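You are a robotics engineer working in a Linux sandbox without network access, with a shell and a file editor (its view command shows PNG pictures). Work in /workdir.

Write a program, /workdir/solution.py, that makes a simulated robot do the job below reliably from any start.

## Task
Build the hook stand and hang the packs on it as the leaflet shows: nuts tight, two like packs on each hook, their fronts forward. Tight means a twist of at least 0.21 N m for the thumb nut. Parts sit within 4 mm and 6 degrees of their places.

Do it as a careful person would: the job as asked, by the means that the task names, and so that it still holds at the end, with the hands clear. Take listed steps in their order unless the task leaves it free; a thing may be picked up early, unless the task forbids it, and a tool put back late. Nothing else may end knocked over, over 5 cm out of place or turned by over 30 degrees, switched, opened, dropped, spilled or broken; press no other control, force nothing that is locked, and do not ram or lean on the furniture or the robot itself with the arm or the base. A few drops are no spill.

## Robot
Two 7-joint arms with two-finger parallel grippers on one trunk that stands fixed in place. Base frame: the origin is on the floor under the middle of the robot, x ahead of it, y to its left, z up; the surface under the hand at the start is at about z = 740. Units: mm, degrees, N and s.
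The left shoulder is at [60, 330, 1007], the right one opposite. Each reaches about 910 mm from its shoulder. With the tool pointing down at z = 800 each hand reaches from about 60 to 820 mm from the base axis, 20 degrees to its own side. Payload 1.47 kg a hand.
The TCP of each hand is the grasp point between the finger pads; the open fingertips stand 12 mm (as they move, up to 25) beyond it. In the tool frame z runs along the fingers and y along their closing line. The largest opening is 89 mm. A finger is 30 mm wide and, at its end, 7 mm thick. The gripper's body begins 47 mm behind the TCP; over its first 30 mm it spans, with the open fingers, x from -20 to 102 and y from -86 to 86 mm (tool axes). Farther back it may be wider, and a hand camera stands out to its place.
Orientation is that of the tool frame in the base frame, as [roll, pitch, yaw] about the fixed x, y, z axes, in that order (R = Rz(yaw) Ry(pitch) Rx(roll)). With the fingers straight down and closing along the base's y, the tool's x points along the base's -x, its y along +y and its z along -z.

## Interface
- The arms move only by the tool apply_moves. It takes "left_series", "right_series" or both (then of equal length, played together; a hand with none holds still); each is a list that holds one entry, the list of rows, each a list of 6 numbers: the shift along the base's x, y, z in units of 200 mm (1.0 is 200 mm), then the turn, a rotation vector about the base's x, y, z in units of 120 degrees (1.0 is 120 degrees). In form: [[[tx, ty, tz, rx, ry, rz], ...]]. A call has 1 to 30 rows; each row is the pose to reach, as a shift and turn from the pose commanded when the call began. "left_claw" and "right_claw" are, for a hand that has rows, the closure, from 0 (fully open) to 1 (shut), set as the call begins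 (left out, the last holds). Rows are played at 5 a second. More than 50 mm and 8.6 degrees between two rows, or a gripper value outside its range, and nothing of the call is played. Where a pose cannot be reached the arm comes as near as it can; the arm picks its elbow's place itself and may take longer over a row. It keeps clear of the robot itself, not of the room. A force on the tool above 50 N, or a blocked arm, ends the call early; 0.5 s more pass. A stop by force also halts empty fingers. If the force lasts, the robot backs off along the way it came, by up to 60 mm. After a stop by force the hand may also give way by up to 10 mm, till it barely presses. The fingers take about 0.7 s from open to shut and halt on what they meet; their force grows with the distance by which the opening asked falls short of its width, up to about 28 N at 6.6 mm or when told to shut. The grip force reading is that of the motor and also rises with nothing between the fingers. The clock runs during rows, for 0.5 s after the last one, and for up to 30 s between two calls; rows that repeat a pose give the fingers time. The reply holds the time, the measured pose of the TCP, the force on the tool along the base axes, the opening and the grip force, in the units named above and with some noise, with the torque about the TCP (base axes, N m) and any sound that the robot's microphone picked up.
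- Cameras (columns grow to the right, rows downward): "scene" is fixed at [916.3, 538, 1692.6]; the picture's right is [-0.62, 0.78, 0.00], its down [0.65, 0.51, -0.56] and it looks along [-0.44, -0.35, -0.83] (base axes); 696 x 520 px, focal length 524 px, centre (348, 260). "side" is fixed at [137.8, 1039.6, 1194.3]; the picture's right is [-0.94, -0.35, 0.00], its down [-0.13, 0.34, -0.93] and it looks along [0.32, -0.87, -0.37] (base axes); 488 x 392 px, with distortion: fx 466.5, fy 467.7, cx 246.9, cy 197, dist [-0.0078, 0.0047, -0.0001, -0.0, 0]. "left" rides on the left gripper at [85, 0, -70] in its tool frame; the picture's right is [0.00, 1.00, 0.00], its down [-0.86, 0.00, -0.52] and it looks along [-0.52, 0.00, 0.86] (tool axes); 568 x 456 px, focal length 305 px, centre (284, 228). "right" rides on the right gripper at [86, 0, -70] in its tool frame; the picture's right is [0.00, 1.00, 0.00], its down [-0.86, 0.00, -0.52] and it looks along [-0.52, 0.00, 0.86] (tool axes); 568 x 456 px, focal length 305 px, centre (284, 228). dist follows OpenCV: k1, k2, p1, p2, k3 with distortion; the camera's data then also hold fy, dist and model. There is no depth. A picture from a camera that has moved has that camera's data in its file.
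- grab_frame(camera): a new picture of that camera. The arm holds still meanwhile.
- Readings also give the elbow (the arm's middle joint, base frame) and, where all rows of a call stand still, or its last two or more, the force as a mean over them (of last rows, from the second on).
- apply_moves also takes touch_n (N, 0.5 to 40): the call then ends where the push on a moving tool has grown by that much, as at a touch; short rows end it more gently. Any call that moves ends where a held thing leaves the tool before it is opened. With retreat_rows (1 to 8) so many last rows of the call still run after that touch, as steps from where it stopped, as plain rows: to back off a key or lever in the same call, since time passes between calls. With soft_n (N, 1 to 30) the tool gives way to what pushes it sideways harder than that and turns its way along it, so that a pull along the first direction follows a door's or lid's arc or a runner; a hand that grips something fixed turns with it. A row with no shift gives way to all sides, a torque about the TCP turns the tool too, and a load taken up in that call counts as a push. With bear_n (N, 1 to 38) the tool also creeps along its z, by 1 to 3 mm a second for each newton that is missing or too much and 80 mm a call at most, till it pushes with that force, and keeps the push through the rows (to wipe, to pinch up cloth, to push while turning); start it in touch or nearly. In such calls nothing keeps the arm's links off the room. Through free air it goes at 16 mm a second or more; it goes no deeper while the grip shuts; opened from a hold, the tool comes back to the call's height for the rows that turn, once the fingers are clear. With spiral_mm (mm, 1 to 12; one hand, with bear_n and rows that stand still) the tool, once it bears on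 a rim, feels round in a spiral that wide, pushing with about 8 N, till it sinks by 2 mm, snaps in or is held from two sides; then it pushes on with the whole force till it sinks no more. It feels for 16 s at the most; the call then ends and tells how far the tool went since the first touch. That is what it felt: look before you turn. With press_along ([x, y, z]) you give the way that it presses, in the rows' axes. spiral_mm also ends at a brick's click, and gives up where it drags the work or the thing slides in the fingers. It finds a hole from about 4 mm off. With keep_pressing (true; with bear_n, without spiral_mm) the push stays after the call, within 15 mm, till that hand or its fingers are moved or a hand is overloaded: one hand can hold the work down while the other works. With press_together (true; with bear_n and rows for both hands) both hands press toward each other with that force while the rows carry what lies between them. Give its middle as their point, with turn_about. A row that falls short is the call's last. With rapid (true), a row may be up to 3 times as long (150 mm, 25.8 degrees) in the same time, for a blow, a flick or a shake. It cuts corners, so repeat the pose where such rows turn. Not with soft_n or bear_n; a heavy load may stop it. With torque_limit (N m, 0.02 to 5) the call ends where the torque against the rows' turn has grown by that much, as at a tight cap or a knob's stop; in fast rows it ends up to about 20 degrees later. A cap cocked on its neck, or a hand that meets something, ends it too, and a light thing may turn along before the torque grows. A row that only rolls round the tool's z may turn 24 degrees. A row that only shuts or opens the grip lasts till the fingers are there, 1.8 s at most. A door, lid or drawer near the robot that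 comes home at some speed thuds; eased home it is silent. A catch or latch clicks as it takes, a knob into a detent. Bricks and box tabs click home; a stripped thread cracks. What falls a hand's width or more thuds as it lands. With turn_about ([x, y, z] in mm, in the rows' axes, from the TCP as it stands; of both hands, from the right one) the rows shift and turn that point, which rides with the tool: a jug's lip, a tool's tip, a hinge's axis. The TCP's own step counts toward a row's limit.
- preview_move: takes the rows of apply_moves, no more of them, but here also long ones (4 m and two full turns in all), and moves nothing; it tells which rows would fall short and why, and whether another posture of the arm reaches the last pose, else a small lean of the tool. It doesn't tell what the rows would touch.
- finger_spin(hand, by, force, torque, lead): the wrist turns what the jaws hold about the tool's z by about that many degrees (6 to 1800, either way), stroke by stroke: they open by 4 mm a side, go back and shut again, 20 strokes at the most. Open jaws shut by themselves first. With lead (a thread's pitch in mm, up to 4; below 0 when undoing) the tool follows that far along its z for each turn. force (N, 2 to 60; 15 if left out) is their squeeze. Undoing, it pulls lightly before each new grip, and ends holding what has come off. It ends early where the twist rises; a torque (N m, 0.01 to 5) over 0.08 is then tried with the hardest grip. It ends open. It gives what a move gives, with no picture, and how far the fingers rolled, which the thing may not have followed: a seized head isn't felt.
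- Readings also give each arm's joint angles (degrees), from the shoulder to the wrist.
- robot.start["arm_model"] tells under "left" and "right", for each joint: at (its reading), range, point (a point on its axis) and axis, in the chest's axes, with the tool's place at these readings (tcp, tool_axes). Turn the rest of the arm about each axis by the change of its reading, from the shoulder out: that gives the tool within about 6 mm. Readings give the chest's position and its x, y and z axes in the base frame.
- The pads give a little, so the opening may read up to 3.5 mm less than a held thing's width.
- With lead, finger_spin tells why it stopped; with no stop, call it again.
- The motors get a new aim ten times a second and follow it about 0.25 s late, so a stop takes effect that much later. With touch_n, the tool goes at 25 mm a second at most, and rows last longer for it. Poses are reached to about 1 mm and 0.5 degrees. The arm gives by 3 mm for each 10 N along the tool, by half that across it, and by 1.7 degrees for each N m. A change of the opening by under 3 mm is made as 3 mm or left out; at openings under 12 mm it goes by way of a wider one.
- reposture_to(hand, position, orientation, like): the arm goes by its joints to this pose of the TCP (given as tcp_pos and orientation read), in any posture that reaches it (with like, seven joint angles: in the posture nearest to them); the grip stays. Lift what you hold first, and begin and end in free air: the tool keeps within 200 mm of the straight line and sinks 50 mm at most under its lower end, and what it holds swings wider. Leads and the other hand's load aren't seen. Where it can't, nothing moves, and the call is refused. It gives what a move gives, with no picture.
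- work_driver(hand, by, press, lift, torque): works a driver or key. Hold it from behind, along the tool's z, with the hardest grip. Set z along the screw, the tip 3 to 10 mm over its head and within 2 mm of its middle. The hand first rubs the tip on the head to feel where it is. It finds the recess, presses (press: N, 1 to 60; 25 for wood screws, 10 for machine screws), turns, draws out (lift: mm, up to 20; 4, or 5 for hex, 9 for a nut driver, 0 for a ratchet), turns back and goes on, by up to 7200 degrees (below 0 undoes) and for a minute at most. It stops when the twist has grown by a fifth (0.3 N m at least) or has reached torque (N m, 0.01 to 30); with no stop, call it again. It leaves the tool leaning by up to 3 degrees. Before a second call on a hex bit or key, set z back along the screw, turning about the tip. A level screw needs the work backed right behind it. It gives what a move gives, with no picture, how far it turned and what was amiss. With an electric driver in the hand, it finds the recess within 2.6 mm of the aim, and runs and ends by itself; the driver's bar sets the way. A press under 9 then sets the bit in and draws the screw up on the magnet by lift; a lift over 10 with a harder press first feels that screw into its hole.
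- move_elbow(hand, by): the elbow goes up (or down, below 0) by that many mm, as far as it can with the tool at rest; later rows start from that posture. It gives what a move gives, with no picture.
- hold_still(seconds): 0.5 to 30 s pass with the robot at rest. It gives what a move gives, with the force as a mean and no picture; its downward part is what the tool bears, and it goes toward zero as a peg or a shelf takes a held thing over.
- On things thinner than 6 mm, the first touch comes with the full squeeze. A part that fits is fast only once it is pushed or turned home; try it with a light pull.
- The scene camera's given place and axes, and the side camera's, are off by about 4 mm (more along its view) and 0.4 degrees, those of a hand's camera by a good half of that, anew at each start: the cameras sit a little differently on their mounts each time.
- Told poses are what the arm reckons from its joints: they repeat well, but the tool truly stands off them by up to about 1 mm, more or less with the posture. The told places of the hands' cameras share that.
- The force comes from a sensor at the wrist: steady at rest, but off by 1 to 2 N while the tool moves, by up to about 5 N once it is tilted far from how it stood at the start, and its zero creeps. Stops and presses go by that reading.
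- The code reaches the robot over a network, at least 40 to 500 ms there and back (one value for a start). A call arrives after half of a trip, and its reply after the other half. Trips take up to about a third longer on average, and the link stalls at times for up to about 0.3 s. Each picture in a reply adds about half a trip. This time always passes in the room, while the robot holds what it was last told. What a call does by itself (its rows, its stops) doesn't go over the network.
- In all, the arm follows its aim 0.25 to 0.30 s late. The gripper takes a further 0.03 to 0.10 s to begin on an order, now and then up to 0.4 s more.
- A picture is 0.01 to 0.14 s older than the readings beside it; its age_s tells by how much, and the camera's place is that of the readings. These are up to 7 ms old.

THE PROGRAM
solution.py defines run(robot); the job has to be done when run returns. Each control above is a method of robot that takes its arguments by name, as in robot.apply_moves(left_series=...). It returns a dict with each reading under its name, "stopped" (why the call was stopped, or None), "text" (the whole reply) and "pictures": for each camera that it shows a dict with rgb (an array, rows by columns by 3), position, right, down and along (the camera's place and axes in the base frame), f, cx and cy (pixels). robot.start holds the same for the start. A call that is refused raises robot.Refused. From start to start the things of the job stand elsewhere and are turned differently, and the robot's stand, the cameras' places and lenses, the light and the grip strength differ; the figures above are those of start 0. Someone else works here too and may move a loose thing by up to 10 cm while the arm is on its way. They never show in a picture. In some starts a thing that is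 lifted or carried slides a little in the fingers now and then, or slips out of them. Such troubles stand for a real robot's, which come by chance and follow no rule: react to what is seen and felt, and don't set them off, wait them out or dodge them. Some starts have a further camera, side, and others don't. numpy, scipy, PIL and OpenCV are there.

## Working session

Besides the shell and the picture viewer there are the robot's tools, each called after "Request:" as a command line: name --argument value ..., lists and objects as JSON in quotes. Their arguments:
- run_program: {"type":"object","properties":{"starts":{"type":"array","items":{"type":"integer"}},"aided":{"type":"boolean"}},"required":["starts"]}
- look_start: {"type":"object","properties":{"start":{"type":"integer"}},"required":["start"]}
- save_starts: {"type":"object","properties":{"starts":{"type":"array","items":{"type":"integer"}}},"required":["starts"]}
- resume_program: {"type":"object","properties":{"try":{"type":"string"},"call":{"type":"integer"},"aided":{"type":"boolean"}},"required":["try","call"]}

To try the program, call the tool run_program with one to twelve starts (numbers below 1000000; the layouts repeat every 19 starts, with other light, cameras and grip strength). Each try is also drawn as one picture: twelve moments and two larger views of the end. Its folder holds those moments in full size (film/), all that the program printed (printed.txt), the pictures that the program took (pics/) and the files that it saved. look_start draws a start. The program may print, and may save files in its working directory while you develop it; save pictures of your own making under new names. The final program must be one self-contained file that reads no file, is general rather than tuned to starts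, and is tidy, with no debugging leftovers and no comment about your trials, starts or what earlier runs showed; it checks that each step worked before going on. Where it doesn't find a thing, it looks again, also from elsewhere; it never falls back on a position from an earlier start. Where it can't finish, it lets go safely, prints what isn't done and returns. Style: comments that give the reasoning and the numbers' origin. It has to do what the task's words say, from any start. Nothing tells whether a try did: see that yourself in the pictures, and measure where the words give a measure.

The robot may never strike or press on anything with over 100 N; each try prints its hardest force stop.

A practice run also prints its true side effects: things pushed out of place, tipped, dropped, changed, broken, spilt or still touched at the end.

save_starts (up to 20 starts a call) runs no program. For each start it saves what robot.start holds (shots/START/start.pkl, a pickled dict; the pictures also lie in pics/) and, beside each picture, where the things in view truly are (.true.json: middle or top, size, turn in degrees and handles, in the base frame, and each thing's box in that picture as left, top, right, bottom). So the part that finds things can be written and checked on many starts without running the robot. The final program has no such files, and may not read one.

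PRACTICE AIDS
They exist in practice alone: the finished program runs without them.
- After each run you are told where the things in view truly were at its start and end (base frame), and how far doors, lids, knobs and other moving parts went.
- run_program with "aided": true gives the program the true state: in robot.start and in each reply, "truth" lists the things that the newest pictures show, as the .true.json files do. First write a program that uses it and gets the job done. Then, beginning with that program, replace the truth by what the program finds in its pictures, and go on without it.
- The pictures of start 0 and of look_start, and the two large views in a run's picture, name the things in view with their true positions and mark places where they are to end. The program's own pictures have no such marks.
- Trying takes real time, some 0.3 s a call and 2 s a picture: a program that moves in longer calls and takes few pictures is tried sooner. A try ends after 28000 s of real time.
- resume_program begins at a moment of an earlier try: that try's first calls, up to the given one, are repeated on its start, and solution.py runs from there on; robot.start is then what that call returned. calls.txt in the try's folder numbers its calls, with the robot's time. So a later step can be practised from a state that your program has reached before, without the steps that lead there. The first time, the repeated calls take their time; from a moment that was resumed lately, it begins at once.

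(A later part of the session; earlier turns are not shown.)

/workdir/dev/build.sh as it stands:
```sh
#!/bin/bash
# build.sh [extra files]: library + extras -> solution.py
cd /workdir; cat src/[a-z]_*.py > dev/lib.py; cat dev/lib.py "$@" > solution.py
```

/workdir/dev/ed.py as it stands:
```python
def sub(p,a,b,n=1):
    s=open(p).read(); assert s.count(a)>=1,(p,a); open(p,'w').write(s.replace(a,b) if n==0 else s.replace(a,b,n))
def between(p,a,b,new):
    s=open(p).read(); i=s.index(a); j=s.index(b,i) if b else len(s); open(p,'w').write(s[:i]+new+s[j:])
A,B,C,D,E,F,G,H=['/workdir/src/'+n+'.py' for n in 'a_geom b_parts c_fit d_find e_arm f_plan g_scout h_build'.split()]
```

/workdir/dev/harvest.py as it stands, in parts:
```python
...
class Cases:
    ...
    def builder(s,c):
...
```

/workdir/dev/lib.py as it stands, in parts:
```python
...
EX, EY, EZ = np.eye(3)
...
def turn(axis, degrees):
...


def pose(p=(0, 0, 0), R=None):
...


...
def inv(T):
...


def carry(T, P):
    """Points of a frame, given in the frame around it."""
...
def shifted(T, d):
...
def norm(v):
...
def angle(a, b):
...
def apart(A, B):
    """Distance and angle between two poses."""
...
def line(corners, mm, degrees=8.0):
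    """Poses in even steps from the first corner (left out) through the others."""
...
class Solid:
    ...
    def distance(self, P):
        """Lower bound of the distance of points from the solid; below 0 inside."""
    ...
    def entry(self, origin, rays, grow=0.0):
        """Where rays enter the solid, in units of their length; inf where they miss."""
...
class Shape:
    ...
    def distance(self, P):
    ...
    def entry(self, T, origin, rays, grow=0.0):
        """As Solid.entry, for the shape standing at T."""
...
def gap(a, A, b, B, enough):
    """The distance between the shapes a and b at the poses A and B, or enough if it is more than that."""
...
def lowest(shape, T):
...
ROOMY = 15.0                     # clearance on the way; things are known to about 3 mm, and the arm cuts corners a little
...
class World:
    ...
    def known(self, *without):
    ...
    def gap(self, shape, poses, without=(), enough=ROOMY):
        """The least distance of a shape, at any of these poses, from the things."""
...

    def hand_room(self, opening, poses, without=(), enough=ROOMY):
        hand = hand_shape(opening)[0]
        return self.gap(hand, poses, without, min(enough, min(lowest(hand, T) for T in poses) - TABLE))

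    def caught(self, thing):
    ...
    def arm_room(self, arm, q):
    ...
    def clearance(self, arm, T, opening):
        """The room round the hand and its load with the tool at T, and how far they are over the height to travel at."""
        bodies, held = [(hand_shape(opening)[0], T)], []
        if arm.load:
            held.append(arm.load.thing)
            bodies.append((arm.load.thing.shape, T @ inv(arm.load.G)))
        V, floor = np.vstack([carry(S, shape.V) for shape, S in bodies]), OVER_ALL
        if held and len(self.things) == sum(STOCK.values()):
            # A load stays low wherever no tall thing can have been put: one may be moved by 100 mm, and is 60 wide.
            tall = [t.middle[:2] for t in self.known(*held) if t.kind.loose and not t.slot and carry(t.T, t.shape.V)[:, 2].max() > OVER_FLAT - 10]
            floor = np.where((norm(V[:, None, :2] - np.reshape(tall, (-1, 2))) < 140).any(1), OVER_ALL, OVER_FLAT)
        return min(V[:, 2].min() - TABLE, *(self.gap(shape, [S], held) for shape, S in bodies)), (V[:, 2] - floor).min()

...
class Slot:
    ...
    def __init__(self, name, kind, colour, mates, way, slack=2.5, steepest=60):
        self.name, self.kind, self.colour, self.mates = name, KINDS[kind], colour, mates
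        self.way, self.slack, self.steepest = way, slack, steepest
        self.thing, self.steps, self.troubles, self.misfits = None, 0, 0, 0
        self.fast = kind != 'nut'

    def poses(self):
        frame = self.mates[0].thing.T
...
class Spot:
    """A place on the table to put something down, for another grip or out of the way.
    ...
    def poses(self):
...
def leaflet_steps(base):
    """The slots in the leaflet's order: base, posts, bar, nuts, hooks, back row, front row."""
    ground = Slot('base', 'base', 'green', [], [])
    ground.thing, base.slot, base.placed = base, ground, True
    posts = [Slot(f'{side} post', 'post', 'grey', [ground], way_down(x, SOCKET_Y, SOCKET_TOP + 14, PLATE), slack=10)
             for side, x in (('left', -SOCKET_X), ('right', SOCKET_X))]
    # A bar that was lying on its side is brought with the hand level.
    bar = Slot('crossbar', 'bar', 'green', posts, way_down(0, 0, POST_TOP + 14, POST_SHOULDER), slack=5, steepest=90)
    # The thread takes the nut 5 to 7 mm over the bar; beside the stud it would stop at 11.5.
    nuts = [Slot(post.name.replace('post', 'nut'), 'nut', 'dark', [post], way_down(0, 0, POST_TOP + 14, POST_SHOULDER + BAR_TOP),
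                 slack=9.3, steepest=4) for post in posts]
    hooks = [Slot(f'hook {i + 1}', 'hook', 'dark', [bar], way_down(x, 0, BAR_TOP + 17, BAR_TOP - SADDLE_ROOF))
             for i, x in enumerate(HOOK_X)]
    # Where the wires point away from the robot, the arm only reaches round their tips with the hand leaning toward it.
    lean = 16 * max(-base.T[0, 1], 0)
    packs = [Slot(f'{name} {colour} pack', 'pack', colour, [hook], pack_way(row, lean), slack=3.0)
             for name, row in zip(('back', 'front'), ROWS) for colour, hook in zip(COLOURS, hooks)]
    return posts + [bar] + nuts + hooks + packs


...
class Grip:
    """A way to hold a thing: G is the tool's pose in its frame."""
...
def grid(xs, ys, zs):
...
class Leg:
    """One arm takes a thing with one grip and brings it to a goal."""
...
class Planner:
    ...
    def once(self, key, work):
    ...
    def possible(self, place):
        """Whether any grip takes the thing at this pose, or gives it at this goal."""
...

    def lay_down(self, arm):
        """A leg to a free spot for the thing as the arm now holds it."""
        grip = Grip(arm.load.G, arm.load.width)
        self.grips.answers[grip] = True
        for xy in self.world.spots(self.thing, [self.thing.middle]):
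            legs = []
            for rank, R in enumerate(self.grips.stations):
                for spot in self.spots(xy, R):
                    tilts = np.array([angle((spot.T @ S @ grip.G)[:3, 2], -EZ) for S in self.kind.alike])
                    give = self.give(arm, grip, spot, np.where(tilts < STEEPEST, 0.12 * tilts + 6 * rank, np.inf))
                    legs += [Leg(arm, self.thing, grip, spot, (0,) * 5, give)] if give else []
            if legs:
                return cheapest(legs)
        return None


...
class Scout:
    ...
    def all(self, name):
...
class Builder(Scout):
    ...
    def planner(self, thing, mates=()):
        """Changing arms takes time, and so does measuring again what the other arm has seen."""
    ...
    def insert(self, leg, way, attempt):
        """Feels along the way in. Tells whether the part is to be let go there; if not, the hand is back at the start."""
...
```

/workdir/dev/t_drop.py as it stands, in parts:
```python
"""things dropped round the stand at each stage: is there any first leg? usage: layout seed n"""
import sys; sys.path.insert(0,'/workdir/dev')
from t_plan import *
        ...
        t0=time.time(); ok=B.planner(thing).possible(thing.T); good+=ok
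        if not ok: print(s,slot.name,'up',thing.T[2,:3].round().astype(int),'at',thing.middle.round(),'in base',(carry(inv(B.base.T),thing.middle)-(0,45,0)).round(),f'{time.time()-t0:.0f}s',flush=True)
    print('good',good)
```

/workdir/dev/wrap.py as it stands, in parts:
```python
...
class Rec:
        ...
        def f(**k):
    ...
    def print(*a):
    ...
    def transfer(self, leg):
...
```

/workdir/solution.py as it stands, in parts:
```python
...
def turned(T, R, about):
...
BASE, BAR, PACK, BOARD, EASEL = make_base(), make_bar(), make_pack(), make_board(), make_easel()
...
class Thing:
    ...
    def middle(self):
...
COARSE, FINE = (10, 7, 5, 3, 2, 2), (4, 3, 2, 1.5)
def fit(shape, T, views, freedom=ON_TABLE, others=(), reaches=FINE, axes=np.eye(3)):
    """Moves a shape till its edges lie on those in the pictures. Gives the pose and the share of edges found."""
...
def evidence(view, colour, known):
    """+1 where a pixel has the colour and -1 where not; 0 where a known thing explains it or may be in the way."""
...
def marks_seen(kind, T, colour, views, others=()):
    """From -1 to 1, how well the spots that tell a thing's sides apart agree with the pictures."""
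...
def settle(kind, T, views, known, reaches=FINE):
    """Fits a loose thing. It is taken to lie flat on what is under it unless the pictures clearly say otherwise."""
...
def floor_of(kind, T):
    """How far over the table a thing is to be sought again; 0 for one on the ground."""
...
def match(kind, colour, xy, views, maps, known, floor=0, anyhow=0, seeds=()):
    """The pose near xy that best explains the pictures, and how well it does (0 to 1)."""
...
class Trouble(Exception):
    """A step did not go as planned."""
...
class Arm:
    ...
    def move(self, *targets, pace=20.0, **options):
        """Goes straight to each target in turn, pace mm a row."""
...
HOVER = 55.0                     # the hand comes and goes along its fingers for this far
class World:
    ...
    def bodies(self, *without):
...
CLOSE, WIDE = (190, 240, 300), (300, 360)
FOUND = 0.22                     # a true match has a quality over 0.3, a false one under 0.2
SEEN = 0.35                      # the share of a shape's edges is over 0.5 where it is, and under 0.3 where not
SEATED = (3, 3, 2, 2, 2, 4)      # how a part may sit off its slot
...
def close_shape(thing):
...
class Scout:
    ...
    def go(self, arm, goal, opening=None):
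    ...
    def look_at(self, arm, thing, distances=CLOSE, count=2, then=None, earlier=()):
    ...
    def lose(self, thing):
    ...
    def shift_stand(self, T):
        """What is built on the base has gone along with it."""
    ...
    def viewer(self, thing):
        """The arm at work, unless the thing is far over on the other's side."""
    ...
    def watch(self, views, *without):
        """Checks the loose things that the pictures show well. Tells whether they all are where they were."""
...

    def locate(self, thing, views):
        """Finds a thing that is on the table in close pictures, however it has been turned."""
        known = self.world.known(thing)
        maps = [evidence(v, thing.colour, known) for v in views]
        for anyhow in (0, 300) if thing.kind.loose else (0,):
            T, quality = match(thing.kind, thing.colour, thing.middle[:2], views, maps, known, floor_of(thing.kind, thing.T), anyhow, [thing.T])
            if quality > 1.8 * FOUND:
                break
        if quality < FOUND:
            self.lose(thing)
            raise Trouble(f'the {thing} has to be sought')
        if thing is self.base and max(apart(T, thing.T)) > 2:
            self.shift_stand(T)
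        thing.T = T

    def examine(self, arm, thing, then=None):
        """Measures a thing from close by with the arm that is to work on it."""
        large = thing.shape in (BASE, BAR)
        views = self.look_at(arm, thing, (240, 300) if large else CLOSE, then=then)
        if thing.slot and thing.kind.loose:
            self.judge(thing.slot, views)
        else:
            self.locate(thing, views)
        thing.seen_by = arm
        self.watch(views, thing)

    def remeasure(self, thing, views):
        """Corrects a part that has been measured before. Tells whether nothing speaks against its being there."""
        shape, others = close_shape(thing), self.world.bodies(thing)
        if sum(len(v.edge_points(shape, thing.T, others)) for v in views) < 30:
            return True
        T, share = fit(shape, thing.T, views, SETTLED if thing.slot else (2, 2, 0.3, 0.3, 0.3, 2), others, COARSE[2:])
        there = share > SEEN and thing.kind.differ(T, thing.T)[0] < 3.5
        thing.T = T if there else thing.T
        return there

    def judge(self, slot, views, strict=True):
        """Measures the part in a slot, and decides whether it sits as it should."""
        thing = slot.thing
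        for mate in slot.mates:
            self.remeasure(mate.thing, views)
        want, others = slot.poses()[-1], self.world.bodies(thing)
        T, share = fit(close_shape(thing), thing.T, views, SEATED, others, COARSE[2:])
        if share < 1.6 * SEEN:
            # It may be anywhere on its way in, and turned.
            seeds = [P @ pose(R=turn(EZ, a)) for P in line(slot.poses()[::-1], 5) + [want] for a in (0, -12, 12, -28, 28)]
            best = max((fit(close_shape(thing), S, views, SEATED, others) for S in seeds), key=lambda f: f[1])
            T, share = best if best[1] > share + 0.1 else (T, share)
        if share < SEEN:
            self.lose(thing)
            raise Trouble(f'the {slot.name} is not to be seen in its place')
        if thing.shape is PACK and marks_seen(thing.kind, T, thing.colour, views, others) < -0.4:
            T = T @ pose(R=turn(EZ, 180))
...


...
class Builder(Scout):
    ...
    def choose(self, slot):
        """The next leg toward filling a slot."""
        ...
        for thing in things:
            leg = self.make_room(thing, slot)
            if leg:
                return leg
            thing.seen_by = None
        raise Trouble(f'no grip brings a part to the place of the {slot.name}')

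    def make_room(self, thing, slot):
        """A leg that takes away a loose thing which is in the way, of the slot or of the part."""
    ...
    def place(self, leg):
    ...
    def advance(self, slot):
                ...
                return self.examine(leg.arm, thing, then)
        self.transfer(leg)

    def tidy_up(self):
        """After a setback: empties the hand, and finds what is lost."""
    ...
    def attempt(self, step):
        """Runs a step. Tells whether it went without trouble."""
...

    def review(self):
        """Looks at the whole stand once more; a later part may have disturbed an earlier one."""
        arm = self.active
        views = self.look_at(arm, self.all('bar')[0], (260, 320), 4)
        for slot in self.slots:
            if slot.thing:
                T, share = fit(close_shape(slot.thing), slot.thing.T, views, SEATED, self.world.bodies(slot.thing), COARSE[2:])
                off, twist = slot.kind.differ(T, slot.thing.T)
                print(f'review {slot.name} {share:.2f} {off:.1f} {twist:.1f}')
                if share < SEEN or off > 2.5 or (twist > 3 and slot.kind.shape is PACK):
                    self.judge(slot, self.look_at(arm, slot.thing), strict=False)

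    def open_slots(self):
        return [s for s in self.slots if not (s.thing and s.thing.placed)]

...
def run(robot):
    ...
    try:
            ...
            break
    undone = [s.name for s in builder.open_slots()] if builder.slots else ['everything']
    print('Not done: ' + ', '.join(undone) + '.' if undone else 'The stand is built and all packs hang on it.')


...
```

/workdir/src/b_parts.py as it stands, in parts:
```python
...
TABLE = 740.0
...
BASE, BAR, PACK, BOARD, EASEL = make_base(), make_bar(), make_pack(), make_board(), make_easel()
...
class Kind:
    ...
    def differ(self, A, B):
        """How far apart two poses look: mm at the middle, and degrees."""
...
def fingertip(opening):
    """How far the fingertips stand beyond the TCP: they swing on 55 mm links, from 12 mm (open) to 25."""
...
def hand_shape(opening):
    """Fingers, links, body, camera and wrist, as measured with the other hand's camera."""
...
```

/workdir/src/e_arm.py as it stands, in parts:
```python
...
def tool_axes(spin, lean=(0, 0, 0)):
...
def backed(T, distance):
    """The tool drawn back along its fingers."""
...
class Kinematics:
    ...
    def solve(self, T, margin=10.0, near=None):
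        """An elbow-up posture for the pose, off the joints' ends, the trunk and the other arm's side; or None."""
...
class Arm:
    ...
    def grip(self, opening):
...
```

```bash
cd /workdir; cat > /tmp/e2.py <<'E'
import sys; sys.path.insert(0,'/workdir/dev')
from ed import *
# wall
sub(F,'''    def hand_room(self, opening, poses, without=(), enough=ROOMY):
        hand = hand_shape(opening)[0]
        return self.gap(hand, poses, without, min(enough, min(lowest(hand, T) for T in poses) - TABLE))
''','''    def margin(self, V):
        """The distance of points from the table's top, and from the wall at its far edge."""
        return min(V[:, 2].min() - TABLE, self.table.V[:, 0].max() - V[:, 0].max() if self.table else np.inf)

    def hand_room(self, opening, poses, without=(), enough=ROOMY):
        hand = hand_shape(opening)[0]
        return self.gap(hand, poses, without, min(enough, *(self.margin(carry(T, hand.V)) for T in poses)))
''')
sub(F,"return min(V[:, 2].min() - TABLE, *(self.gap(shape, [S], held) for shape, S in bodies)), (V[:, 2] - floor).min()","return min(self.margin(V), *(self.gap(shape, [S], held) for shape, S in bodies)), (V[:, 2] - floor).min()")
# pinned slots
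sub(F,'''        self.fast = kind != 'nut'

''','''        self.fast, self.later = kind != 'nut', []
        for mate in mates:
            mate.later.append(self)

    @property
    def pinned(self):
        """Whether later parts hold this one in."""
        return any(slot.thing for slot in self.later)

    def error(self):
        """How far the part is off its place: mm at its middle, and degrees."""
        T, want = self.thing.T, self.poses()[-1]
        return self.kind.differ(T, want)[0], min(apart(T @ S, want)[1] for S in self.kind.alike)

''')
sub(F,'''    return posts + [bar] + nuts + hooks + packs
''','''    bar.later += nuts
    for back, front in zip(packs, packs[len(hooks):]):
        back.later.append(front)
    return posts + [bar] + nuts + hooks + packs
''')
# drag
sub(F,'''    def lay_down(self, arm):
        """A leg to a free spot for the thing as the arm now holds it."""''','''    def flat_tops(self):
        """Points on the thing's top with 8 mm of level surface round them."""
        span, origin = np.arange(-self.kind.radius, self.kind.radius + 8, 4) - 4, self.thing.middle + 2000 * EZ
        rays = grid(span, span, [-2000])
        P = origin + np.minimum(self.kind.shape.entry(self.thing.T, origin, rays), 2)[:, None] * rays
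        z = P[:, 2].reshape(len(span), -1)
        return P[((ndimage.maximum_filter(z, 3) - ndimage.minimum_filter(z, 3) < 3) & (z > TABLE + 10)).ravel()]

    def strokes(self):
        """(cost, shift) for the straight slides that leave more room round the thing for a hand, best first."""
        thing, world = self.thing, self.world

        def cramped(d):
            P = thing.middle + d + np.outer((25, 70, 130), EZ)
            room = np.min([t.shape.distance(carry(inv(t.T), P)) for t in world.known(thing) if t.shape not in (BASE, BOARD)], 0)
            far = min(norm((P[0] - arm.joints.shoulder)[:2]) for arm in self.arm_costs) - 650
            return np.maximum(80 - room, 0).mean() + max(far, 0) + max(world.table.distance(P[0]) + 60, 0)

        raised = shifted(thing.T, 2 * EZ)
        least = min(world.gap(thing.shape, [raised], [thing]), 1) - 0.7
        shifts = [far * turn(EZ, a)[:, 0] for a in range(0, 360, 15) for far in (30, 60, 110)]
        return sorted(((0.5 * cramped(d) + 0.02 * norm(d), d) for d in shifts if cramped(d) < cramped(0 * EZ) - 5
                       and world.gap(thing.shape, line([raised, shifted(raised, d)], 8), [thing]) > least), key=lambda s: s[0])

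    def drag(self):
        """A leg in which the shut fingertips press on the thing and draw it into the open; they need less room than a grip."""
        thing, tops, strokes, best = self.thing, self.flat_tops(), self.strokes(), None
        if not (len(tops) and strokes):
            return None
        corners = grid((-15, 15), (-7, 7), [fingertip(0)])
        for tilt, bearing, roll, bold in itertools.product((0, 15, 30, 45, 60, 70), range(0, 360, 20), range(0, 360, 45), (0, 0.5, 2)):
            R = turn(EZ, bearing) @ turn(EY, tilt) @ tool_axes(roll)
            # The hand comes from this bearing. It presses on the middle if it can, and else on the near edge.
            toward = tops - thing.middle
            point = tops[np.argmin(norm(toward[:, :2]) - bold * toward @ turn(EZ, bearing)[:, 0] * 2)]
            heights = corners @ R[2]
            tool = pose(point - R @ corners[heights < heights.min() + 1].mean(0), R)
            over, cost = shifted(tool, 8 * EZ), 0.12 * tilt + 0.1 * norm((point - thing.middle)[:2])
            coming = line([backed(over, 130), over], 15)
            if (best and cost + strokes[0][0] > best.cost - 1) or self.room(0, [tool]) < 3 or self.world.hand_room(0, coming[::-1], (), 4) < 3:
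                continue
            for arm, (more, d) in itertools.product(self.arm_costs, strokes[:20]):
                total, ends = cost + more + self.arm_costs[arm], [coming[0], tool, shifted(tool, d), shifted(coming[4], d)]
                total += 5 * sum(a is arm and np.all(np.less(apart(F, tool), (60, 20))) for a, F in self.failures)
                if (best is None or total < best.cost) and all(self.reaches(arm, T) for T in ends) and self.room(0, line(ends[1:], 12)) >= 3:
                    best = Leg(arm, thing, Grip(inv(thing.T) @ tool, 0), Spot(shifted(thing.T, d)), (total, np.eye(4), 0, 115, [d]), (0, np.eye(4), 0))
        return best

    def reaches(self, arm, T):
        q = self.once((arm, T.tobytes()), lambda: arm.joints.solve(T, 6))
        return q is not None and self.world.arm_room(arm, q) > 0

    def lay_down(self, arm):
        """A leg to a free spot for the thing as the arm now holds it."""''')
E
python3 /tmp/e2.py; bash dev/build.sh dev/wrap.py; python3 - <<'E'
import sys; sys.path.insert(0,'/workdir/dev')
from ed import *
sub('/workdir/dev/t_drop.py',"        if not ok: print(","""        if not ok:
            out=[]; T0=thing.T
            for k in range(3):
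                leg=B.planner(thing).drag()
                if not leg: out.append('NO DRAG'+('' if B.planner(thing).strokes() else ' (no stroke)')); break
                out.append(f"{leg.arm.name[0]} tilt {angle((thing.T@leg.grip.G)[:3,2],-EZ):.0f} by {(B.base.T[:3,:3].T@leg.away[0]).round()[:2]}"); thing.T=leg.goal.T
                if B.planner(thing).possible(thing.T): out.append('ok'); good+=1; break
            thing.T=T0
            print(""")
sub('/workdir/dev/t_drop.py',"f'{time.time()-t0:.0f}s',flush","*out,f'{time.time()-t0:.0f}s',flush")
E
(python3 dev/t_drop.py 0 1 10 > /tmp/d0.txt; python3 dev/t_drop.py 9 1 10 >> /tmp/d0.txt) & (python3 dev/t_drop.py 4 2 10 > /tmp/d1.txt; python3 dev/t_drop.py 13 2 10 >> /tmp/d1.txt); wait; cat /tmp/d0.txt /tmp/d1.txt | sed 's/ at \[[^]]*\] in base//; s/ \+/ /g'
```

```text
0 left nut up [0 0 1] [-98. 39. 9.] l tilt 30 by [-99. 48.] ok 4s
0 left nut up [0 0 1] [-107. -11. 16.] l tilt 70 by [ 36. -104.] ok 6s
0 hook 4 up [1 0 0] [ 97. -20. 17.] NO DRAG 1s
0 hook 4 up [1 0 0] [177. -26. 10.] l tilt 45 by [ 4. -60.] ok 4s
0 back yellow pack up [0 1 0] [ 13. -84. 18.] l tilt 30 by [-72. -83.] ok 5s
0 front yellow pack up [ 0 -1 0] [ -1. -15. 18.] r tilt 60 by [ 21. 108.] ok 5s
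0 front yellow pack up [ 0 -1 0] [-71. -94. 18.] l tilt 30 by [-72. -83.] ok 5s
0 front purple pack up [0 1 0] [ 72. -48. 18.] l tilt 60 by [ 8. -110.] ok 4s
good 69
9 left nut up [ 0 0 -1] [-102. 5. 16.] l tilt 45 by [64. 90.] ok 4s
9 hook 2 up [0 0 1] [-12. -23. 23.] l tilt 60 by [ 10. 110.] ok 8s
9 hook 4 up [1 0 0] [59. -9. 17.] l tilt 60 by [ 38. 103.] ok 7s
9 hook 4 up [ 0 -1 0] [ 92. -10. 18.] l tilt 60 by [ 38. 103.] ok 7s
9 back yellow pack up [ 0 -1 0] [-57. -68. 18.] r tilt 45 by [ -10. -110.] ok 6s
9 back yellow pack up [-1 0 0] [-16. -66. 33.] r tilt 70 by [ -38. -103.] ok 6s
9 front yellow pack up [ 0 -1 0] [ 38. -73. 18.] r tilt 60 by [-64. -90.] ok 7s
9 front yellow pack up [-1 0 0] [-34. -93. 33.] r tilt 15 by [-64. -90.] ok 14s
9 front yellow pack up [0 0 1] [-29. -53. 56.] NO DRAG 8s
9 front purple pack up [ 0 -1 0] [ 51. -68. 18.] r tilt 30 by [-64. -90.] ok 7s
9 front purple pack up [ 0 -1 0] [128. -98. 18.] l tilt 30 by [100. 46.] ok 7s
good 69
4 left nut up [1 0 0] [-136. 54. 14.] l tilt 45 by [-52. -30.] ok 7s
4 left nut up [ 0 0 -1] [-106. 48. 9.] NO DRAG 5s
4 left nut up [1 0 0] [-92. 40. 14.] NO DRAG 6s
4 left nut up [ 0 0 -1] [-62. 66. 9.] NO DRAG 7s
4 hook 2 up [1 0 0] [-90. -15. 17.] l tilt 45 by [ 78. -78.] ok 4s
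4 hook 2 up [1 0 0] [33. 48. 10.] l tilt 60 by [30. -0.] NO DRAG (no stroke) 5s
4 hook 4 up [1 0 0] [ 12. -68. 17.] l tilt 45 by [ -29. -106.] ok 7s
4 hook 4 up [1 0 0] [ 19. -51. 17.] l tilt 45 by [ 95. -55.] ok 5s
4 hook 4 up [0 0 1] [95. 8. 23.] l tilt 70 by [ -29. -106.] ok 7s
4 hook 4 up [ 0 -1 0] [76. 44. 11.] NO DRAG 4s
4 hook 4 up [ 0 0 -1] [170. 38. 16.] NO DRAG (no stroke) 1s
4 back yellow pack up [1 0 0] [-82. -58. 33.] l tilt 45 by [ 28. -106.] ok 6s
4 front yellow pack up [-1 0 0] [ 33. -91. 33.] l tilt 30 by [ 28. -106.] ok 5s
4 front yellow pack up [1 0 0] [ 2. -100. 33.] l tilt 15 by [ -0. -60.] ok 4s
good 64
13 left nut up [1 0 0] [-82. 40. 14.] NO DRAG 3s
13 left nut up [ 0 0 -1] [-101. -0. 16.] l tilt 45 by [ 30. -106.] ok 4s
13 hook 2 up [0 0 1] [-73. 54. 16.] NO DRAG 4s
13 hook 2 up [ 0 -1 0] [24. 59. 11.] NO DRAG 4s
13 hook 2 up [1 0 0] [-10. 13. 17.] l tilt 45 by [ -27. -107.] ok 4s
13 hook 4 up [0 0 1] [ 33. -18. 23.] r tilt 60 by [ 96. -54.] ok 4s
13 hook 4 up [0 0 1] [ 83. -19. 23.] l tilt 45 by [ 31. -52.] NO DRAG (no stroke) 7s
13 hook 4 up [0 0 1] [114. -14. 23.] l tilt 45 by [ 16. -58.] ok 6s
13 back yellow pack up [0 0 1] [ 34. -90. 56.] NO DRAG 9s
13 back yellow pack up [ 0 -1 0] [-42. -25. 18.] l tilt 60 by [ -27. -107.] ok 5s
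13 back yellow pack up [0 0 1] [ 26. -86. 56.] NO DRAG 8s
13 back yellow pack up [1 0 0] [-92. 24. 33.] NO DRAG 6s
13 front yellow pack up [0 1 0] [ 38. -64. 18.] l tilt 60 by [-95. -56.] ok 6s
13 front yellow pack up [0 0 1] [-18. -54. 56.] NO DRAG 5s
13 front purple pack up [ 0 -1 0] [ 17. -12. 18.] NO DRAG 5s
13 front purple pack up [0 1 0] [ 96. -60. 18.] l tilt 45 by [ 96. -54.] ok 5s
13 front purple pack up [ 0 -1 0] [ 0. -77. 18.] l tilt 30 by [ 30. -106.] ok 4s
good 61
```

```bash
cd /workdir; cat > /tmp/e3.py <<'E'
import sys; sys.path.insert(0,'/workdir/dev')
from ed import *
between(G,'    def locate(self, thing, views):','    def remeasure(','''    def locate(self, thing, views):
        """Finds a thing that is on the table in close pictures, however it has been turned."""
        known = self.world.known(thing)
        # The base's edges are enough to know it by, and its label may be hidden.
        T, quality = settle(thing.kind, thing.T, views, known, COARSE) if thing is self.base else (None, 0)
        if quality < 0.6:
            maps = [evidence(v, thing.colour, known) for v in views]
            for anyhow in (0, 300) if thing.kind.loose else (0,):
                T, quality = match(thing.kind, thing.colour, thing.middle[:2], views, maps, known, floor_of(thing.kind, thing.T), anyhow, [thing.T])
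                if quality > 1.8 * FOUND:
                    break
        if quality < FOUND:
            self.lose(thing)
            raise Trouble(f'the {thing} has to be sought')
        if thing is self.base and max(apart(T, thing.T)) > 2:
            self.shift_stand(T)
        thing.T = T

    def examine(self, arm, thing, then=None):
        """Measures a thing from close by with the arm that is to work on it."""
        distances, slot = (240, 300) if thing.shape in (BASE, BAR) else CLOSE, thing.slot
        views = self.look_at(arm, thing, distances, then=then)
        if not (slot and thing.kind.loose):
            self.locate(thing, views)
        elif not (self.judge(slot, views) and thing.placed):
            # A bad verdict is checked from other sides. The whole stand may have been shifted, too.
            self.examine(arm, self.base)
            views = self.look_at(arm, thing, distances, earlier=views)
            if not (self.judge(slot, views) or slot.pinned):
                self.lose(thing)
                raise Trouble(f'the {slot.name} is not to be seen in its place')
        thing.seen_by = arm
        self.watch(views, thing)

''')
between(G,'    def judge(self, slot, views, strict=True):',None,'''    def judge(self, slot, views):
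        """Measures the part in a slot, and decides whether it sits as it should. Tells whether it is seen at all."""
        thing = slot.thing
        for mate in slot.mates:
            self.remeasure(mate.thing, views)
        want, others = slot.poses()[-1], self.world.bodies(thing)
        T, share = fit(close_shape(thing), thing.T, views, SEATED, others, COARSE[2:])
        if share < 1.6 * SEEN:
            # It may be anywhere on its way in, and turned; but not where its like is.
            seeds = [P @ pose(R=turn(EZ, a)) for P in line(slot.poses()[::-1], 5) + [want] for a in (0, -12, 12, -28, 28)]
            for S, better in [fit(close_shape(thing), S, views, SEATED, others) for S in seeds[-5 * slot.pinned:]]:
                taken = any(norm(carry(S, thing.kind.middle) - t.middle) < 16 for t in self.world.known(thing) if t.kind is thing.kind)
                if better > share + 0.1 * (T is first) and not taken:
                    T, share = S, better
        if share < SEEN:
            return False
        # The front of a pack can only be told while no other one shades it.
        if thing.shape is PACK and not slot.pinned and marks_seen(thing.kind, T, thing.colour, views, others) < -0.4:
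            T = T @ pose(R=turn(EZ, 180))
        thing.T = min((T @ S for S in thing.kind.alike), key=lambda S: apart(S, want)[1])
        # A new part must leave some of the tolerance for the measuring. One that others hold in has to stay as it is.
        strict = not thing.placed and slot.misfits < 2
        thing.placed = slot.pinned or (slot.fast and slot.within(0.75 if strict else 1 if slot.misfits < 4 else 2.5))
        print('The {} sits {:.1f} mm and {:.1f} degrees off its place.'.format(slot.name, *slot.error()))
        return True
''')
sub(G,'''        T, share = fit(close_shape(thing), thing.T, views, SEATED, others, COARSE[2:])
        if share < 1.6 * SEEN:
            # It may be anywhere on its way in, and turned; but not where its like is.
            seeds = [P @ pose(R=turn(EZ, a)) for P in line(slot.poses()[::-1], 5) + [want] for a in (0, -12, 12, -28, 28)]
            for S, better in [fit(close_shape(thing), S, views, SEATED, others) for S in seeds[-5 * slot.pinned:]]:
                taken = any(norm(carry(S, thing.kind.middle) - t.middle) < 16 for t in self.world.known(thing) if t.kind is thing.kind)
                if better > share + 0.1 * (T is first) and not taken:
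                    T, share = S, better
''','''        T, share = fit(close_shape(thing), thing.T, views, SEATED, others, COARSE[2:])
        if share < 1.6 * SEEN:
            # It may be turned, and anywhere on its way in that its like does not take up.
            way = [want] + ([] if slot.pinned else line(slot.poses()[::-1], 5))
            fits = [fit(close_shape(thing), P @ pose(R=turn(EZ, a)), views, SEATED, others) for P in way for a in (0, -12, 12, -28, 28)]
            likes = [t.T for t in self.world.known(thing) if t.kind is thing.kind]
            fits = [f for f in fits if f[1] > share + 0.1 and all(thing.kind.differ(f[0], S)[0] > 16 for S in likes)]
            T, share = max(fits, key=lambda f: f[1], default=(T, share))
''')
sub(F,'''min(apart(T @ S, want)[1] for S in self.kind.alike)

''','''min(apart(T @ S, want)[1] for S in self.kind.alike)

    def within(self, share=1.0):
        """Whether the part is in this share of the task's 4 mm and 6 degrees."""
        return bool(np.all(np.less(self.error(), (4 * share, 6 * share))))

''')
# builder
sub(H,'''            leg = self.make_room(thing, slot)
            if leg:
                return leg
            thing.seen_by = None
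''','''            leg = self.make_room(thing, slot) or (not thing.slot and self.planner(thing).drag())
            if leg:
                return leg
            thing.seen_by = None
        slot.misfits += 2 * bool(slot.thing)
''')
sub(H,'''    def lay_down(self, arm):
''','''    def drag(self, leg):
        """Presses on the thing with about 6 N, and slides it along; the pads hold better than the table does."""
        arm, thing, tool = leg.arm, leg.thing, leg.thing.T @ leg.grip.G
        over, thing.seen_by = shifted(tool, 8 * EZ), None
        self.failures.append((arm, tool))
        self.go(arm, backed(over, leg.hover), 0)
        if arm.move(over, pace=5, touch_n=5) and not arm.move(shifted(tool, -8 * EZ), pace=1, touch_n=3):
            start = shifted(arm.T, -2 * EZ)
            arm.move(start)
            arm.move(shifted(start, leg.away[0]), pace=5, touch_n=15)
            thing.T = shifted(thing.T, (arm.T - start)[:3, 3] * (1, 1, 0))
        over = shifted(arm.aim, 10 * EZ)
        arm.move(over, backed(over, HOVER), pace=5, touch_n=8)
        self.examine(arm, thing)

    def lay_down(self, arm):
''')
sub(H,'''        self.transfer(leg)

''','''        return self.transfer(leg) if leg.grip.width else self.drag(leg)

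''')
between(H,'    def review(self):','    def open_slots(','''    def review(self):
        """Looks at the whole stand once more; a later part may have disturbed an earlier one."""
        arm = self.active
        views = self.look_at(arm, self.all('bar')[0], (260, 320), 4)
        # A part that is gone frees the one under it, so the last come first.
        for thing in [slot.thing for slot in self.slots[::-1] if slot.thing]:
            T, share = fit(close_shape(thing), thing.T, views, SEATED, self.world.bodies(thing), COARSE[2:])
            off, twist = thing.kind.differ(T, thing.T)
            if share < SEEN or off > 3 or twist > 4.5:
                self.examine(arm, thing)

''')
sub(H,'''    undone = [s.name for s in builder.open_slots()] if builder.slots else ['everything']
''','''    undone = [s.name for s in builder.slots if s in builder.open_slots() or not s.within()] if builder.slots else ['everything']
''')
E
python3 /tmp/e3.py; cat > dev/wrap_drag.py <<'E'


_builder_build = Builder.build
def build(self):
    """drags loose things with various leans"""
    for name, tilt, n in (('nut', 0, 0), ('hook', 45, 1), ('nut', 60, 1), ('hook', 0, 2), ('hook', 70, 3), ('bar', 30, 0), ('pack', 0, 0), ('pack', 45, 0)):
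        things = sorted(self.all(name), key=lambda t: t.T[0, 3])
        thing = things[n]
        def step():
            self.examine(self.viewer(thing), thing)
            p = self.planner(thing)
            def strokes():
                raised = shifted(thing.T, 2 * EZ)
                return [(0, d) for d in (60 * turn(EZ, a)[:, 0] for a in range(0, 360, 30)) if self.world.gap(thing.shape, line([raised, shifted(raised, d)], 8), [thing]) > 0.3 and self.world.table.distance(thing.middle + d) < -50]
            p.strokes = strokes
            global TILTS
            TILTS = (tilt,)
            leg = p.drag()
            if not leg: print('no drag', name, tilt); return
            T = thing.T; print('DRAG', name, tilt, T[:3, 3].round(), 'by', leg.away[0].round(), 'up', T[2, :3].round(1)); self.drag(leg)
            print('  went', (thing.T - T)[:3, 3].round(), 'turn', round(apart(T, thing.T)[1]))
        self.attempt(step)
Builder.build = build
E
cat dev/wrap.py dev/wrap_drag.py > /tmp/w.py; bash dev/build.sh /tmp/w.py; sed -i 's/itertools.product((0, 15, 30, 45, 60, 70), range(0, 360, 20)/itertools.product(TILTS, range(0, 360, 20)/' solution.py; python3 -c "import solution"
```

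```text
(no output)
```

Request:
run_program --starts '[13,8,14]' --aided true

```text
start 13: the program ran to its end; ended at 353 s after 154 calls; force stops 1, the hardest at 50 N; side effects: none; picture: runs/017_start13/film.png
truly, at the start (base frame, mm): hook stand base middle [600.0, -59.0, 759.0], turned -91.0 degrees; square post middle [655.0, 400.0, 827.0], turned -90.0 degrees; square post middle [655.0, 330.0, 827.0], turned -90.0 degrees; crossbar middle [441.0, 31.0, 752.0], turned -94.0 degrees; saddle hook middle [422.0, 483.0, 750.0], turned 91.0 degrees; hair tie pack middle [479.0, -414.0, 789.0], turned -5.0 degrees; hair tie pack middle [544.0, -481.0, 789.0], turned -69.0 degrees; saddle hook middle [643.0, 190.0, 756.0], turned -105.0 degrees; hair clip pack middle [613.0, -291.0, 789.0], turned 85.0 degrees; hair clip pack middle [709.0, 62.0, 789.0], turned 97.0 degrees; saddle hook middle [677.0, 272.0, 764.0], turned 86.0 degrees; shower cap pack middle [383.0, -300.0, 789.0], turned -122.0 degrees; shower cap pack middle [396.0, -233.0, 789.0], turned 172.0 degrees; saddle hook middle [571.0, 315.0, 764.0], turned 18.0 degrees; hair net pack middle [497.0, -106.0, 789.0], turned -95.0 degrees; hair net pack middle [434.0, -173.0, 789.0], turned 173.0 degrees
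truly, at the end (base frame, mm): hook stand base middle [600.0, -59.0, 759.0], turned -91.0 degrees; square post middle [655.0, 400.0, 827.0], turned -90.0 degrees; square post middle [655.0, 330.0, 827.0], turned -90.0 degrees; crossbar middle [441.0, 31.0, 752.0], turned -94.0 degrees; saddle hook middle [422.0, 483.0, 750.0], turned 91.0 degrees; hair tie pack middle [479.0, -414.0, 789.0], turned -5.0 degrees; hair tie pack middle [544.0, -481.0, 789.0], turned -69.0 degrees; saddle hook middle [702.0, 191.0, 756.0], turned -105.0 degrees; hair clip pack middle [613.0, -291.0, 789.0], turned 85.0 degrees; hair clip pack middle [709.0, 62.0, 789.0], turned 97.0 degrees; saddle hook middle [618.0, 271.0, 764.0], turned 86.0 degrees; shower cap pack middle [383.0, -300.0, 789.0], turned -122.0 degrees; shower cap pack middle [396.0, -233.0, 789.0], turned 172.0 degrees; saddle hook middle [600.0, 366.0, 764.0], turned 18.0 degrees; hair net pack middle [497.0, -106.0, 789.0], turned -95.0 degrees; hair net pack middle [434.0, -173.0, 789.0], turned 173.0 degrees
end cpu 96

start 8: the program ran to its end; ended at 387 s after 158 calls; force stops 0; side effects: none; picture: runs/017_start8/film.png
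truly, at the start (base frame, mm): hook stand base middle [438.0, -18.0, 759.0], turned -91.0 degrees; square post middle [505.0, 350.0, 827.0], turned -90.0 degrees; square post middle [505.0, 280.0, 827.0], turned -90.0 degrees; crossbar middle [256.0, 78.0, 752.0], turned -76.0 degrees; saddle hook middle [426.0, 262.0, 764.0], turned 115.0 degrees; hair tie pack middle [544.0, -224.0, 789.0], turned 56.0 degrees; hair tie pack middle [256.0, -464.0, 789.0], turned 143.0 degrees; saddle hook middle [318.0, 328.0, 764.0], turned -134.0 degrees; hair clip pack middle [599.0, -420.0, 789.0], turned 6.0 degrees; hair clip pack middle [366.0, -388.0, 789.0], turned 173.0 degrees; saddle hook middle [428.0, 364.0, 764.0], turned 5.0 degrees; shower cap pack middle [428.0, -287.0, 789.0], turned -96.0 degrees; shower cap pack middle [332.0, -320.0, 789.0], turned -108.0 degrees; saddle hook middle [556.0, -31.0, 756.0], turned -4.0 degrees; hair net pack middle [308.0, -116.0, 789.0], turned -57.0 degrees; hair net pack middle [342.0, -499.0, 789.0], turned 61.0 degrees
truly, at the end (base frame, mm): hook stand base middle [438.0, -18.0, 759.0], turned -91.0 degrees; square post middle [505.0, 350.0, 827.0], turned -90.0 degrees; square post middle [505.0, 280.0, 827.0], turned -90.0 degrees; crossbar middle [256.0, 78.0, 752.0], turned -76.0 degrees; saddle hook middle [427.0, 322.0, 764.0], turned 115.0 degrees; hair tie pack middle [544.0, -224.0, 789.0], turned 56.0 degrees; hair tie pack middle [256.0, -464.0, 789.0], turned 143.0 degrees; saddle hook middle [318.0, 328.0, 764.0], turned -134.0 degrees; hair clip pack middle [599.0, -420.0, 789.0], turned 6.0 degrees; hair clip pack middle [366.0, -388.0, 789.0], turned 173.0 degrees; saddle hook middle [459.0,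 414.0, 758.0], turned 6.0 degrees; shower cap pack middle [428.0, -287.0, 789.0], turned -96.0 degrees; shower cap pack middle [332.0, -320.0, 789.0], turned -108.0 degrees; saddle hook middle [591.0, -90.0, 756.0], turned 1.0 degrees; hair net pack middle [308.0, -116.0, 789.0], turned -57.0 degrees; hair net pack middle [342.0, -499.0, 789.0], turned 61.0 degrees
end cpu 101

start 14: the program ran to its end; ended at 410 s after 161 calls; force stops 0; side effects: none; picture: runs/017_start14/film.png
truly, at the start (base frame, mm): hook stand base middle [441.0, -22.0, 759.0], turned -90.0 degrees; square post middle [555.0, 350.0, 827.0], turned -90.0 degrees; square post middle [555.0, 280.0, 827.0], turned -90.0 degrees; crossbar middle [304.0, -202.0, 752.0], turned -75.0 degrees; saddle hook middle [263.0, 194.0, 750.0], turned -130.0 degrees; hair tie pack middle [337.0, -532.0, 789.0], turned -51.0 degrees; hair tie pack middle [675.0, -411.0, 789.0], turned -106.0 degrees; saddle hook middle [466.0, 324.0, 764.0], turned -142.0 degrees; hair clip pack middle [429.0, -328.0, 789.0], turned 5.0 degrees; hair clip pack middle [502.0, -225.0, 789.0], turned -150.0 degrees; saddle hook middle [383.0, 431.0, 756.0], turned -133.0 degrees; shower cap pack middle [645.0, -314.0, 789.0], turned 115.0 degrees; shower cap pack middle [504.0, -357.0, 789.0], turned 31.0 degrees; saddle hook middle [604.0, 400.0, 756.0], turned -97.0 degrees; hair net pack middle [467.0, -565.0, 789.0], turned -65.0 degrees; hair net pack middle [295.0, -454.0, 789.0], turned -171.0 degrees
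truly, at the end (base frame, mm): hook stand base middle [441.0, -22.0, 759.0], turned -90.0 degrees; square post middle [555.0, 350.0, 827.0], turned -90.0 degrees; square post middle [555.0, 280.0, 827.0], turned -90.0 degrees; crossbar middle [336.0, -150.0, 752.0], turned -76.0 degrees; saddle hook middle [263.0, 194.0, 750.0], turned -130.0 degrees; hair tie pack middle [337.0, -532.0, 789.0], turned -51.0 degrees; hair tie pack middle [675.0, -411.0, 789.0], turned -106.0 degrees; saddle hook middle [466.0, 384.0, 764.0], turned -143.0 degrees; hair clip pack middle [429.0, -328.0, 789.0], turned 5.0 degrees; hair clip pack middle [502.0, -225.0, 789.0], turned -150.0 degrees; saddle hook middle [434.0, 461.0, 756.0], turned -133.0 degrees; shower cap pack middle [645.0, -314.0, 789.0], turned 115.0 degrees; shower cap pack middle [504.0, -357.0, 789.0], turned 31.0 degrees; saddle hook middle [664.0, 400.0, 756.0], turned -98.0 degrees; hair net pack middle [467.0, -565.0, 789.0], turned -65.0 degrees; hair net pack middle [295.0, -454.0, 789.0], turned -171.0 degrees
end cpu 87
```

```bash
cd /workdir; for s in 13 8 14; do cut -c1-150 runs/017_start$s/log.txt | grep -v "changed by as much"; done; grep -n "force" runs/017_start13/log.txt | grep -v "changed by as much" | cut -c1-250
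```

```text
[142s c67 p30] DRAG nut 0 [382. 146. 740.] by [30. 52.  0.] up [0. 0. 1.]
[158s c72 p30]    stop: apply_moves stopped in row 5 (left hand): the force on the tool passed its limit at 50 N (the readings
[166s c77 p32]    examine nut: moved 3.2 mm 10 deg, up [0.02 0.01 1.  ]
[166s c77 p32]   went [ 5.  6. -0.] turn 10
[172s c81 p34] DRAG hook 45 [560. 349. 747.] by [30. 52.  0.] up [0. 0. 1.]
[201s c91 p36]   went [30. 51.  1.] turn 1
[208s c95 p38] DRAG nut 60 [527. 206. 753.] by [-60.   0.   0.] up [ 1. -0.  0.]
[237s c105 p40] The nut is not where it was.
[237s c105 p40] Setback: the nut has to be sought.
[256s c115 p45] DRAG hook 0 [641. 274. 747.] by [-60.   0.   0.] up [-0.  0.  1.]
[285s c126 p47]   went [-59.  -0.   1.] turn 1
[293s c130 p49] DRAG hook 70 [678. 181. 740.] by [60.  0.  0.] up [0. 0. 1.]
[322s c140 p51]   went [59.  1.  0.] turn 2
[330s c144 p53] no drag bar 30
[342s c149 p55] no drag pack 0
[348s c153 p57] no drag pack 45
[353s c154 p57] Not done: left post, right post, crossbar, left nut, right nut, hook 1, hook 2, hook 3, hook 4, back pink pack, back yellow pack, back
[353s c154 p57] end cpu 96
[149s c67 p30] DRAG nut 0 [561. 391. 740.] by [60.  0.  0.] up [-0.1  0.   1. ]
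[176s c77 p32] The nut is not where it was.
[176s c77 p32] Setback: the nut has to be sought.
[197s c87 p37] DRAG hook 45 [393. 245. 748.] by [ 0. 60.  0.] up [ 0. -0.  1.]
[226s c97 p39]   went [ 1. 61. -0.] turn 0
[234s c101 p41] DRAG nut 60 [620. 347. 740.] by [ 0. 60.  0.] up [-0. -0.  1.]
[265s c111 p43]    examine nut: moved 24.0 mm 73 deg, up [-0.8  -0.5   0.32]
[265s c111 p43]   went [-2. 45. 10.] turn 126
[274s c115 p45] DRAG hook 0 [426. 397. 741.] by [30. 52.  0.] up [ 0.  -0.2  1. ]
[298s c125 p47]    examine hook: moved 2.0 mm 10 deg, up [-0. -0.  1.]
[298s c125 p47]   went [30. 53. -1.] turn 10
[308s c129 p49] DRAG hook 70 [558.   4. 740.] by [60.  0.  0.] up [-0.  0.  1.]
[336s c137 p51] The hook is not where it was.
[336s c137 p51] Setback: the hook has to be sought.
[360s c147 p56] no drag bar 30
[371s c152 p58] no drag pack 0
[378s c156 p60] no drag pack 45
[387s c158 p60] Not done: left post, right post, crossbar, left nut, right nut, hook 1, hook 2, hook 3, hook 4, back pink pack, back yellow pack, back
[387s c158 p60] end cpu 101
[155s c67 p30] DRAG nut 0 [364. 219. 748.] by [-30.  52.   0.] up [-0.   0.1  1. ]
[182s c77 p32]    examine nut: moved 5.4 mm 3 deg, up [0.01 0.05 1.  ]
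[182s c77 p32]   went [-25.  46.   1.] turn 3
[188s c81 p34] DRAG hook 45 [409. 407. 740.] by [52. 30.  0.] up [-0.  0.  1.]
[219s c91 p36]   went [51. 30.  0.] turn 0
[228s c95 p38] DRAG nut 60 [690. 265. 740.] by [60.  0.  0.] up [-0.1 -0.1  1. ]
[261s c106 p40]   went [57. -2.  1.] turn 20
[272s c110 p42] DRAG hook 0 [488. 295. 748.] by [ 0. 60.  0.] up [0. 0. 1.]
[301s c121 p44]   went [ 0. 60.  0.] turn 1
[310s c125 p46] DRAG hook 70 [640. 395. 740.] by [60.  0.  0.] up [ 0. -0.  1.]
[341s c135 p48]   went [60.  0. -0.] turn 0
[353s c140 p50] DRAG bar 30 [ 304. -203.  740.] by [30. 52.  0.] up [ 0. -0.  1.]
[388s c152 p52]   went [31. 52. -0.] turn 1
[396s c156 p54] no drag pack 0
[403s c160 p56] no drag pack 45
[410s c161 p56] Not done: left post, right post, crossbar, left nut, right nut, hook 1, hook 2, hook 3, hook 4, back pink pack, back yellow pack, back
[410s c161 p56] end cpu 87
3:[158s c72 p30]    stop: apply_moves stopped in row 5 (left hand): the force on the tool passed its limit at 50 N (the readings
```

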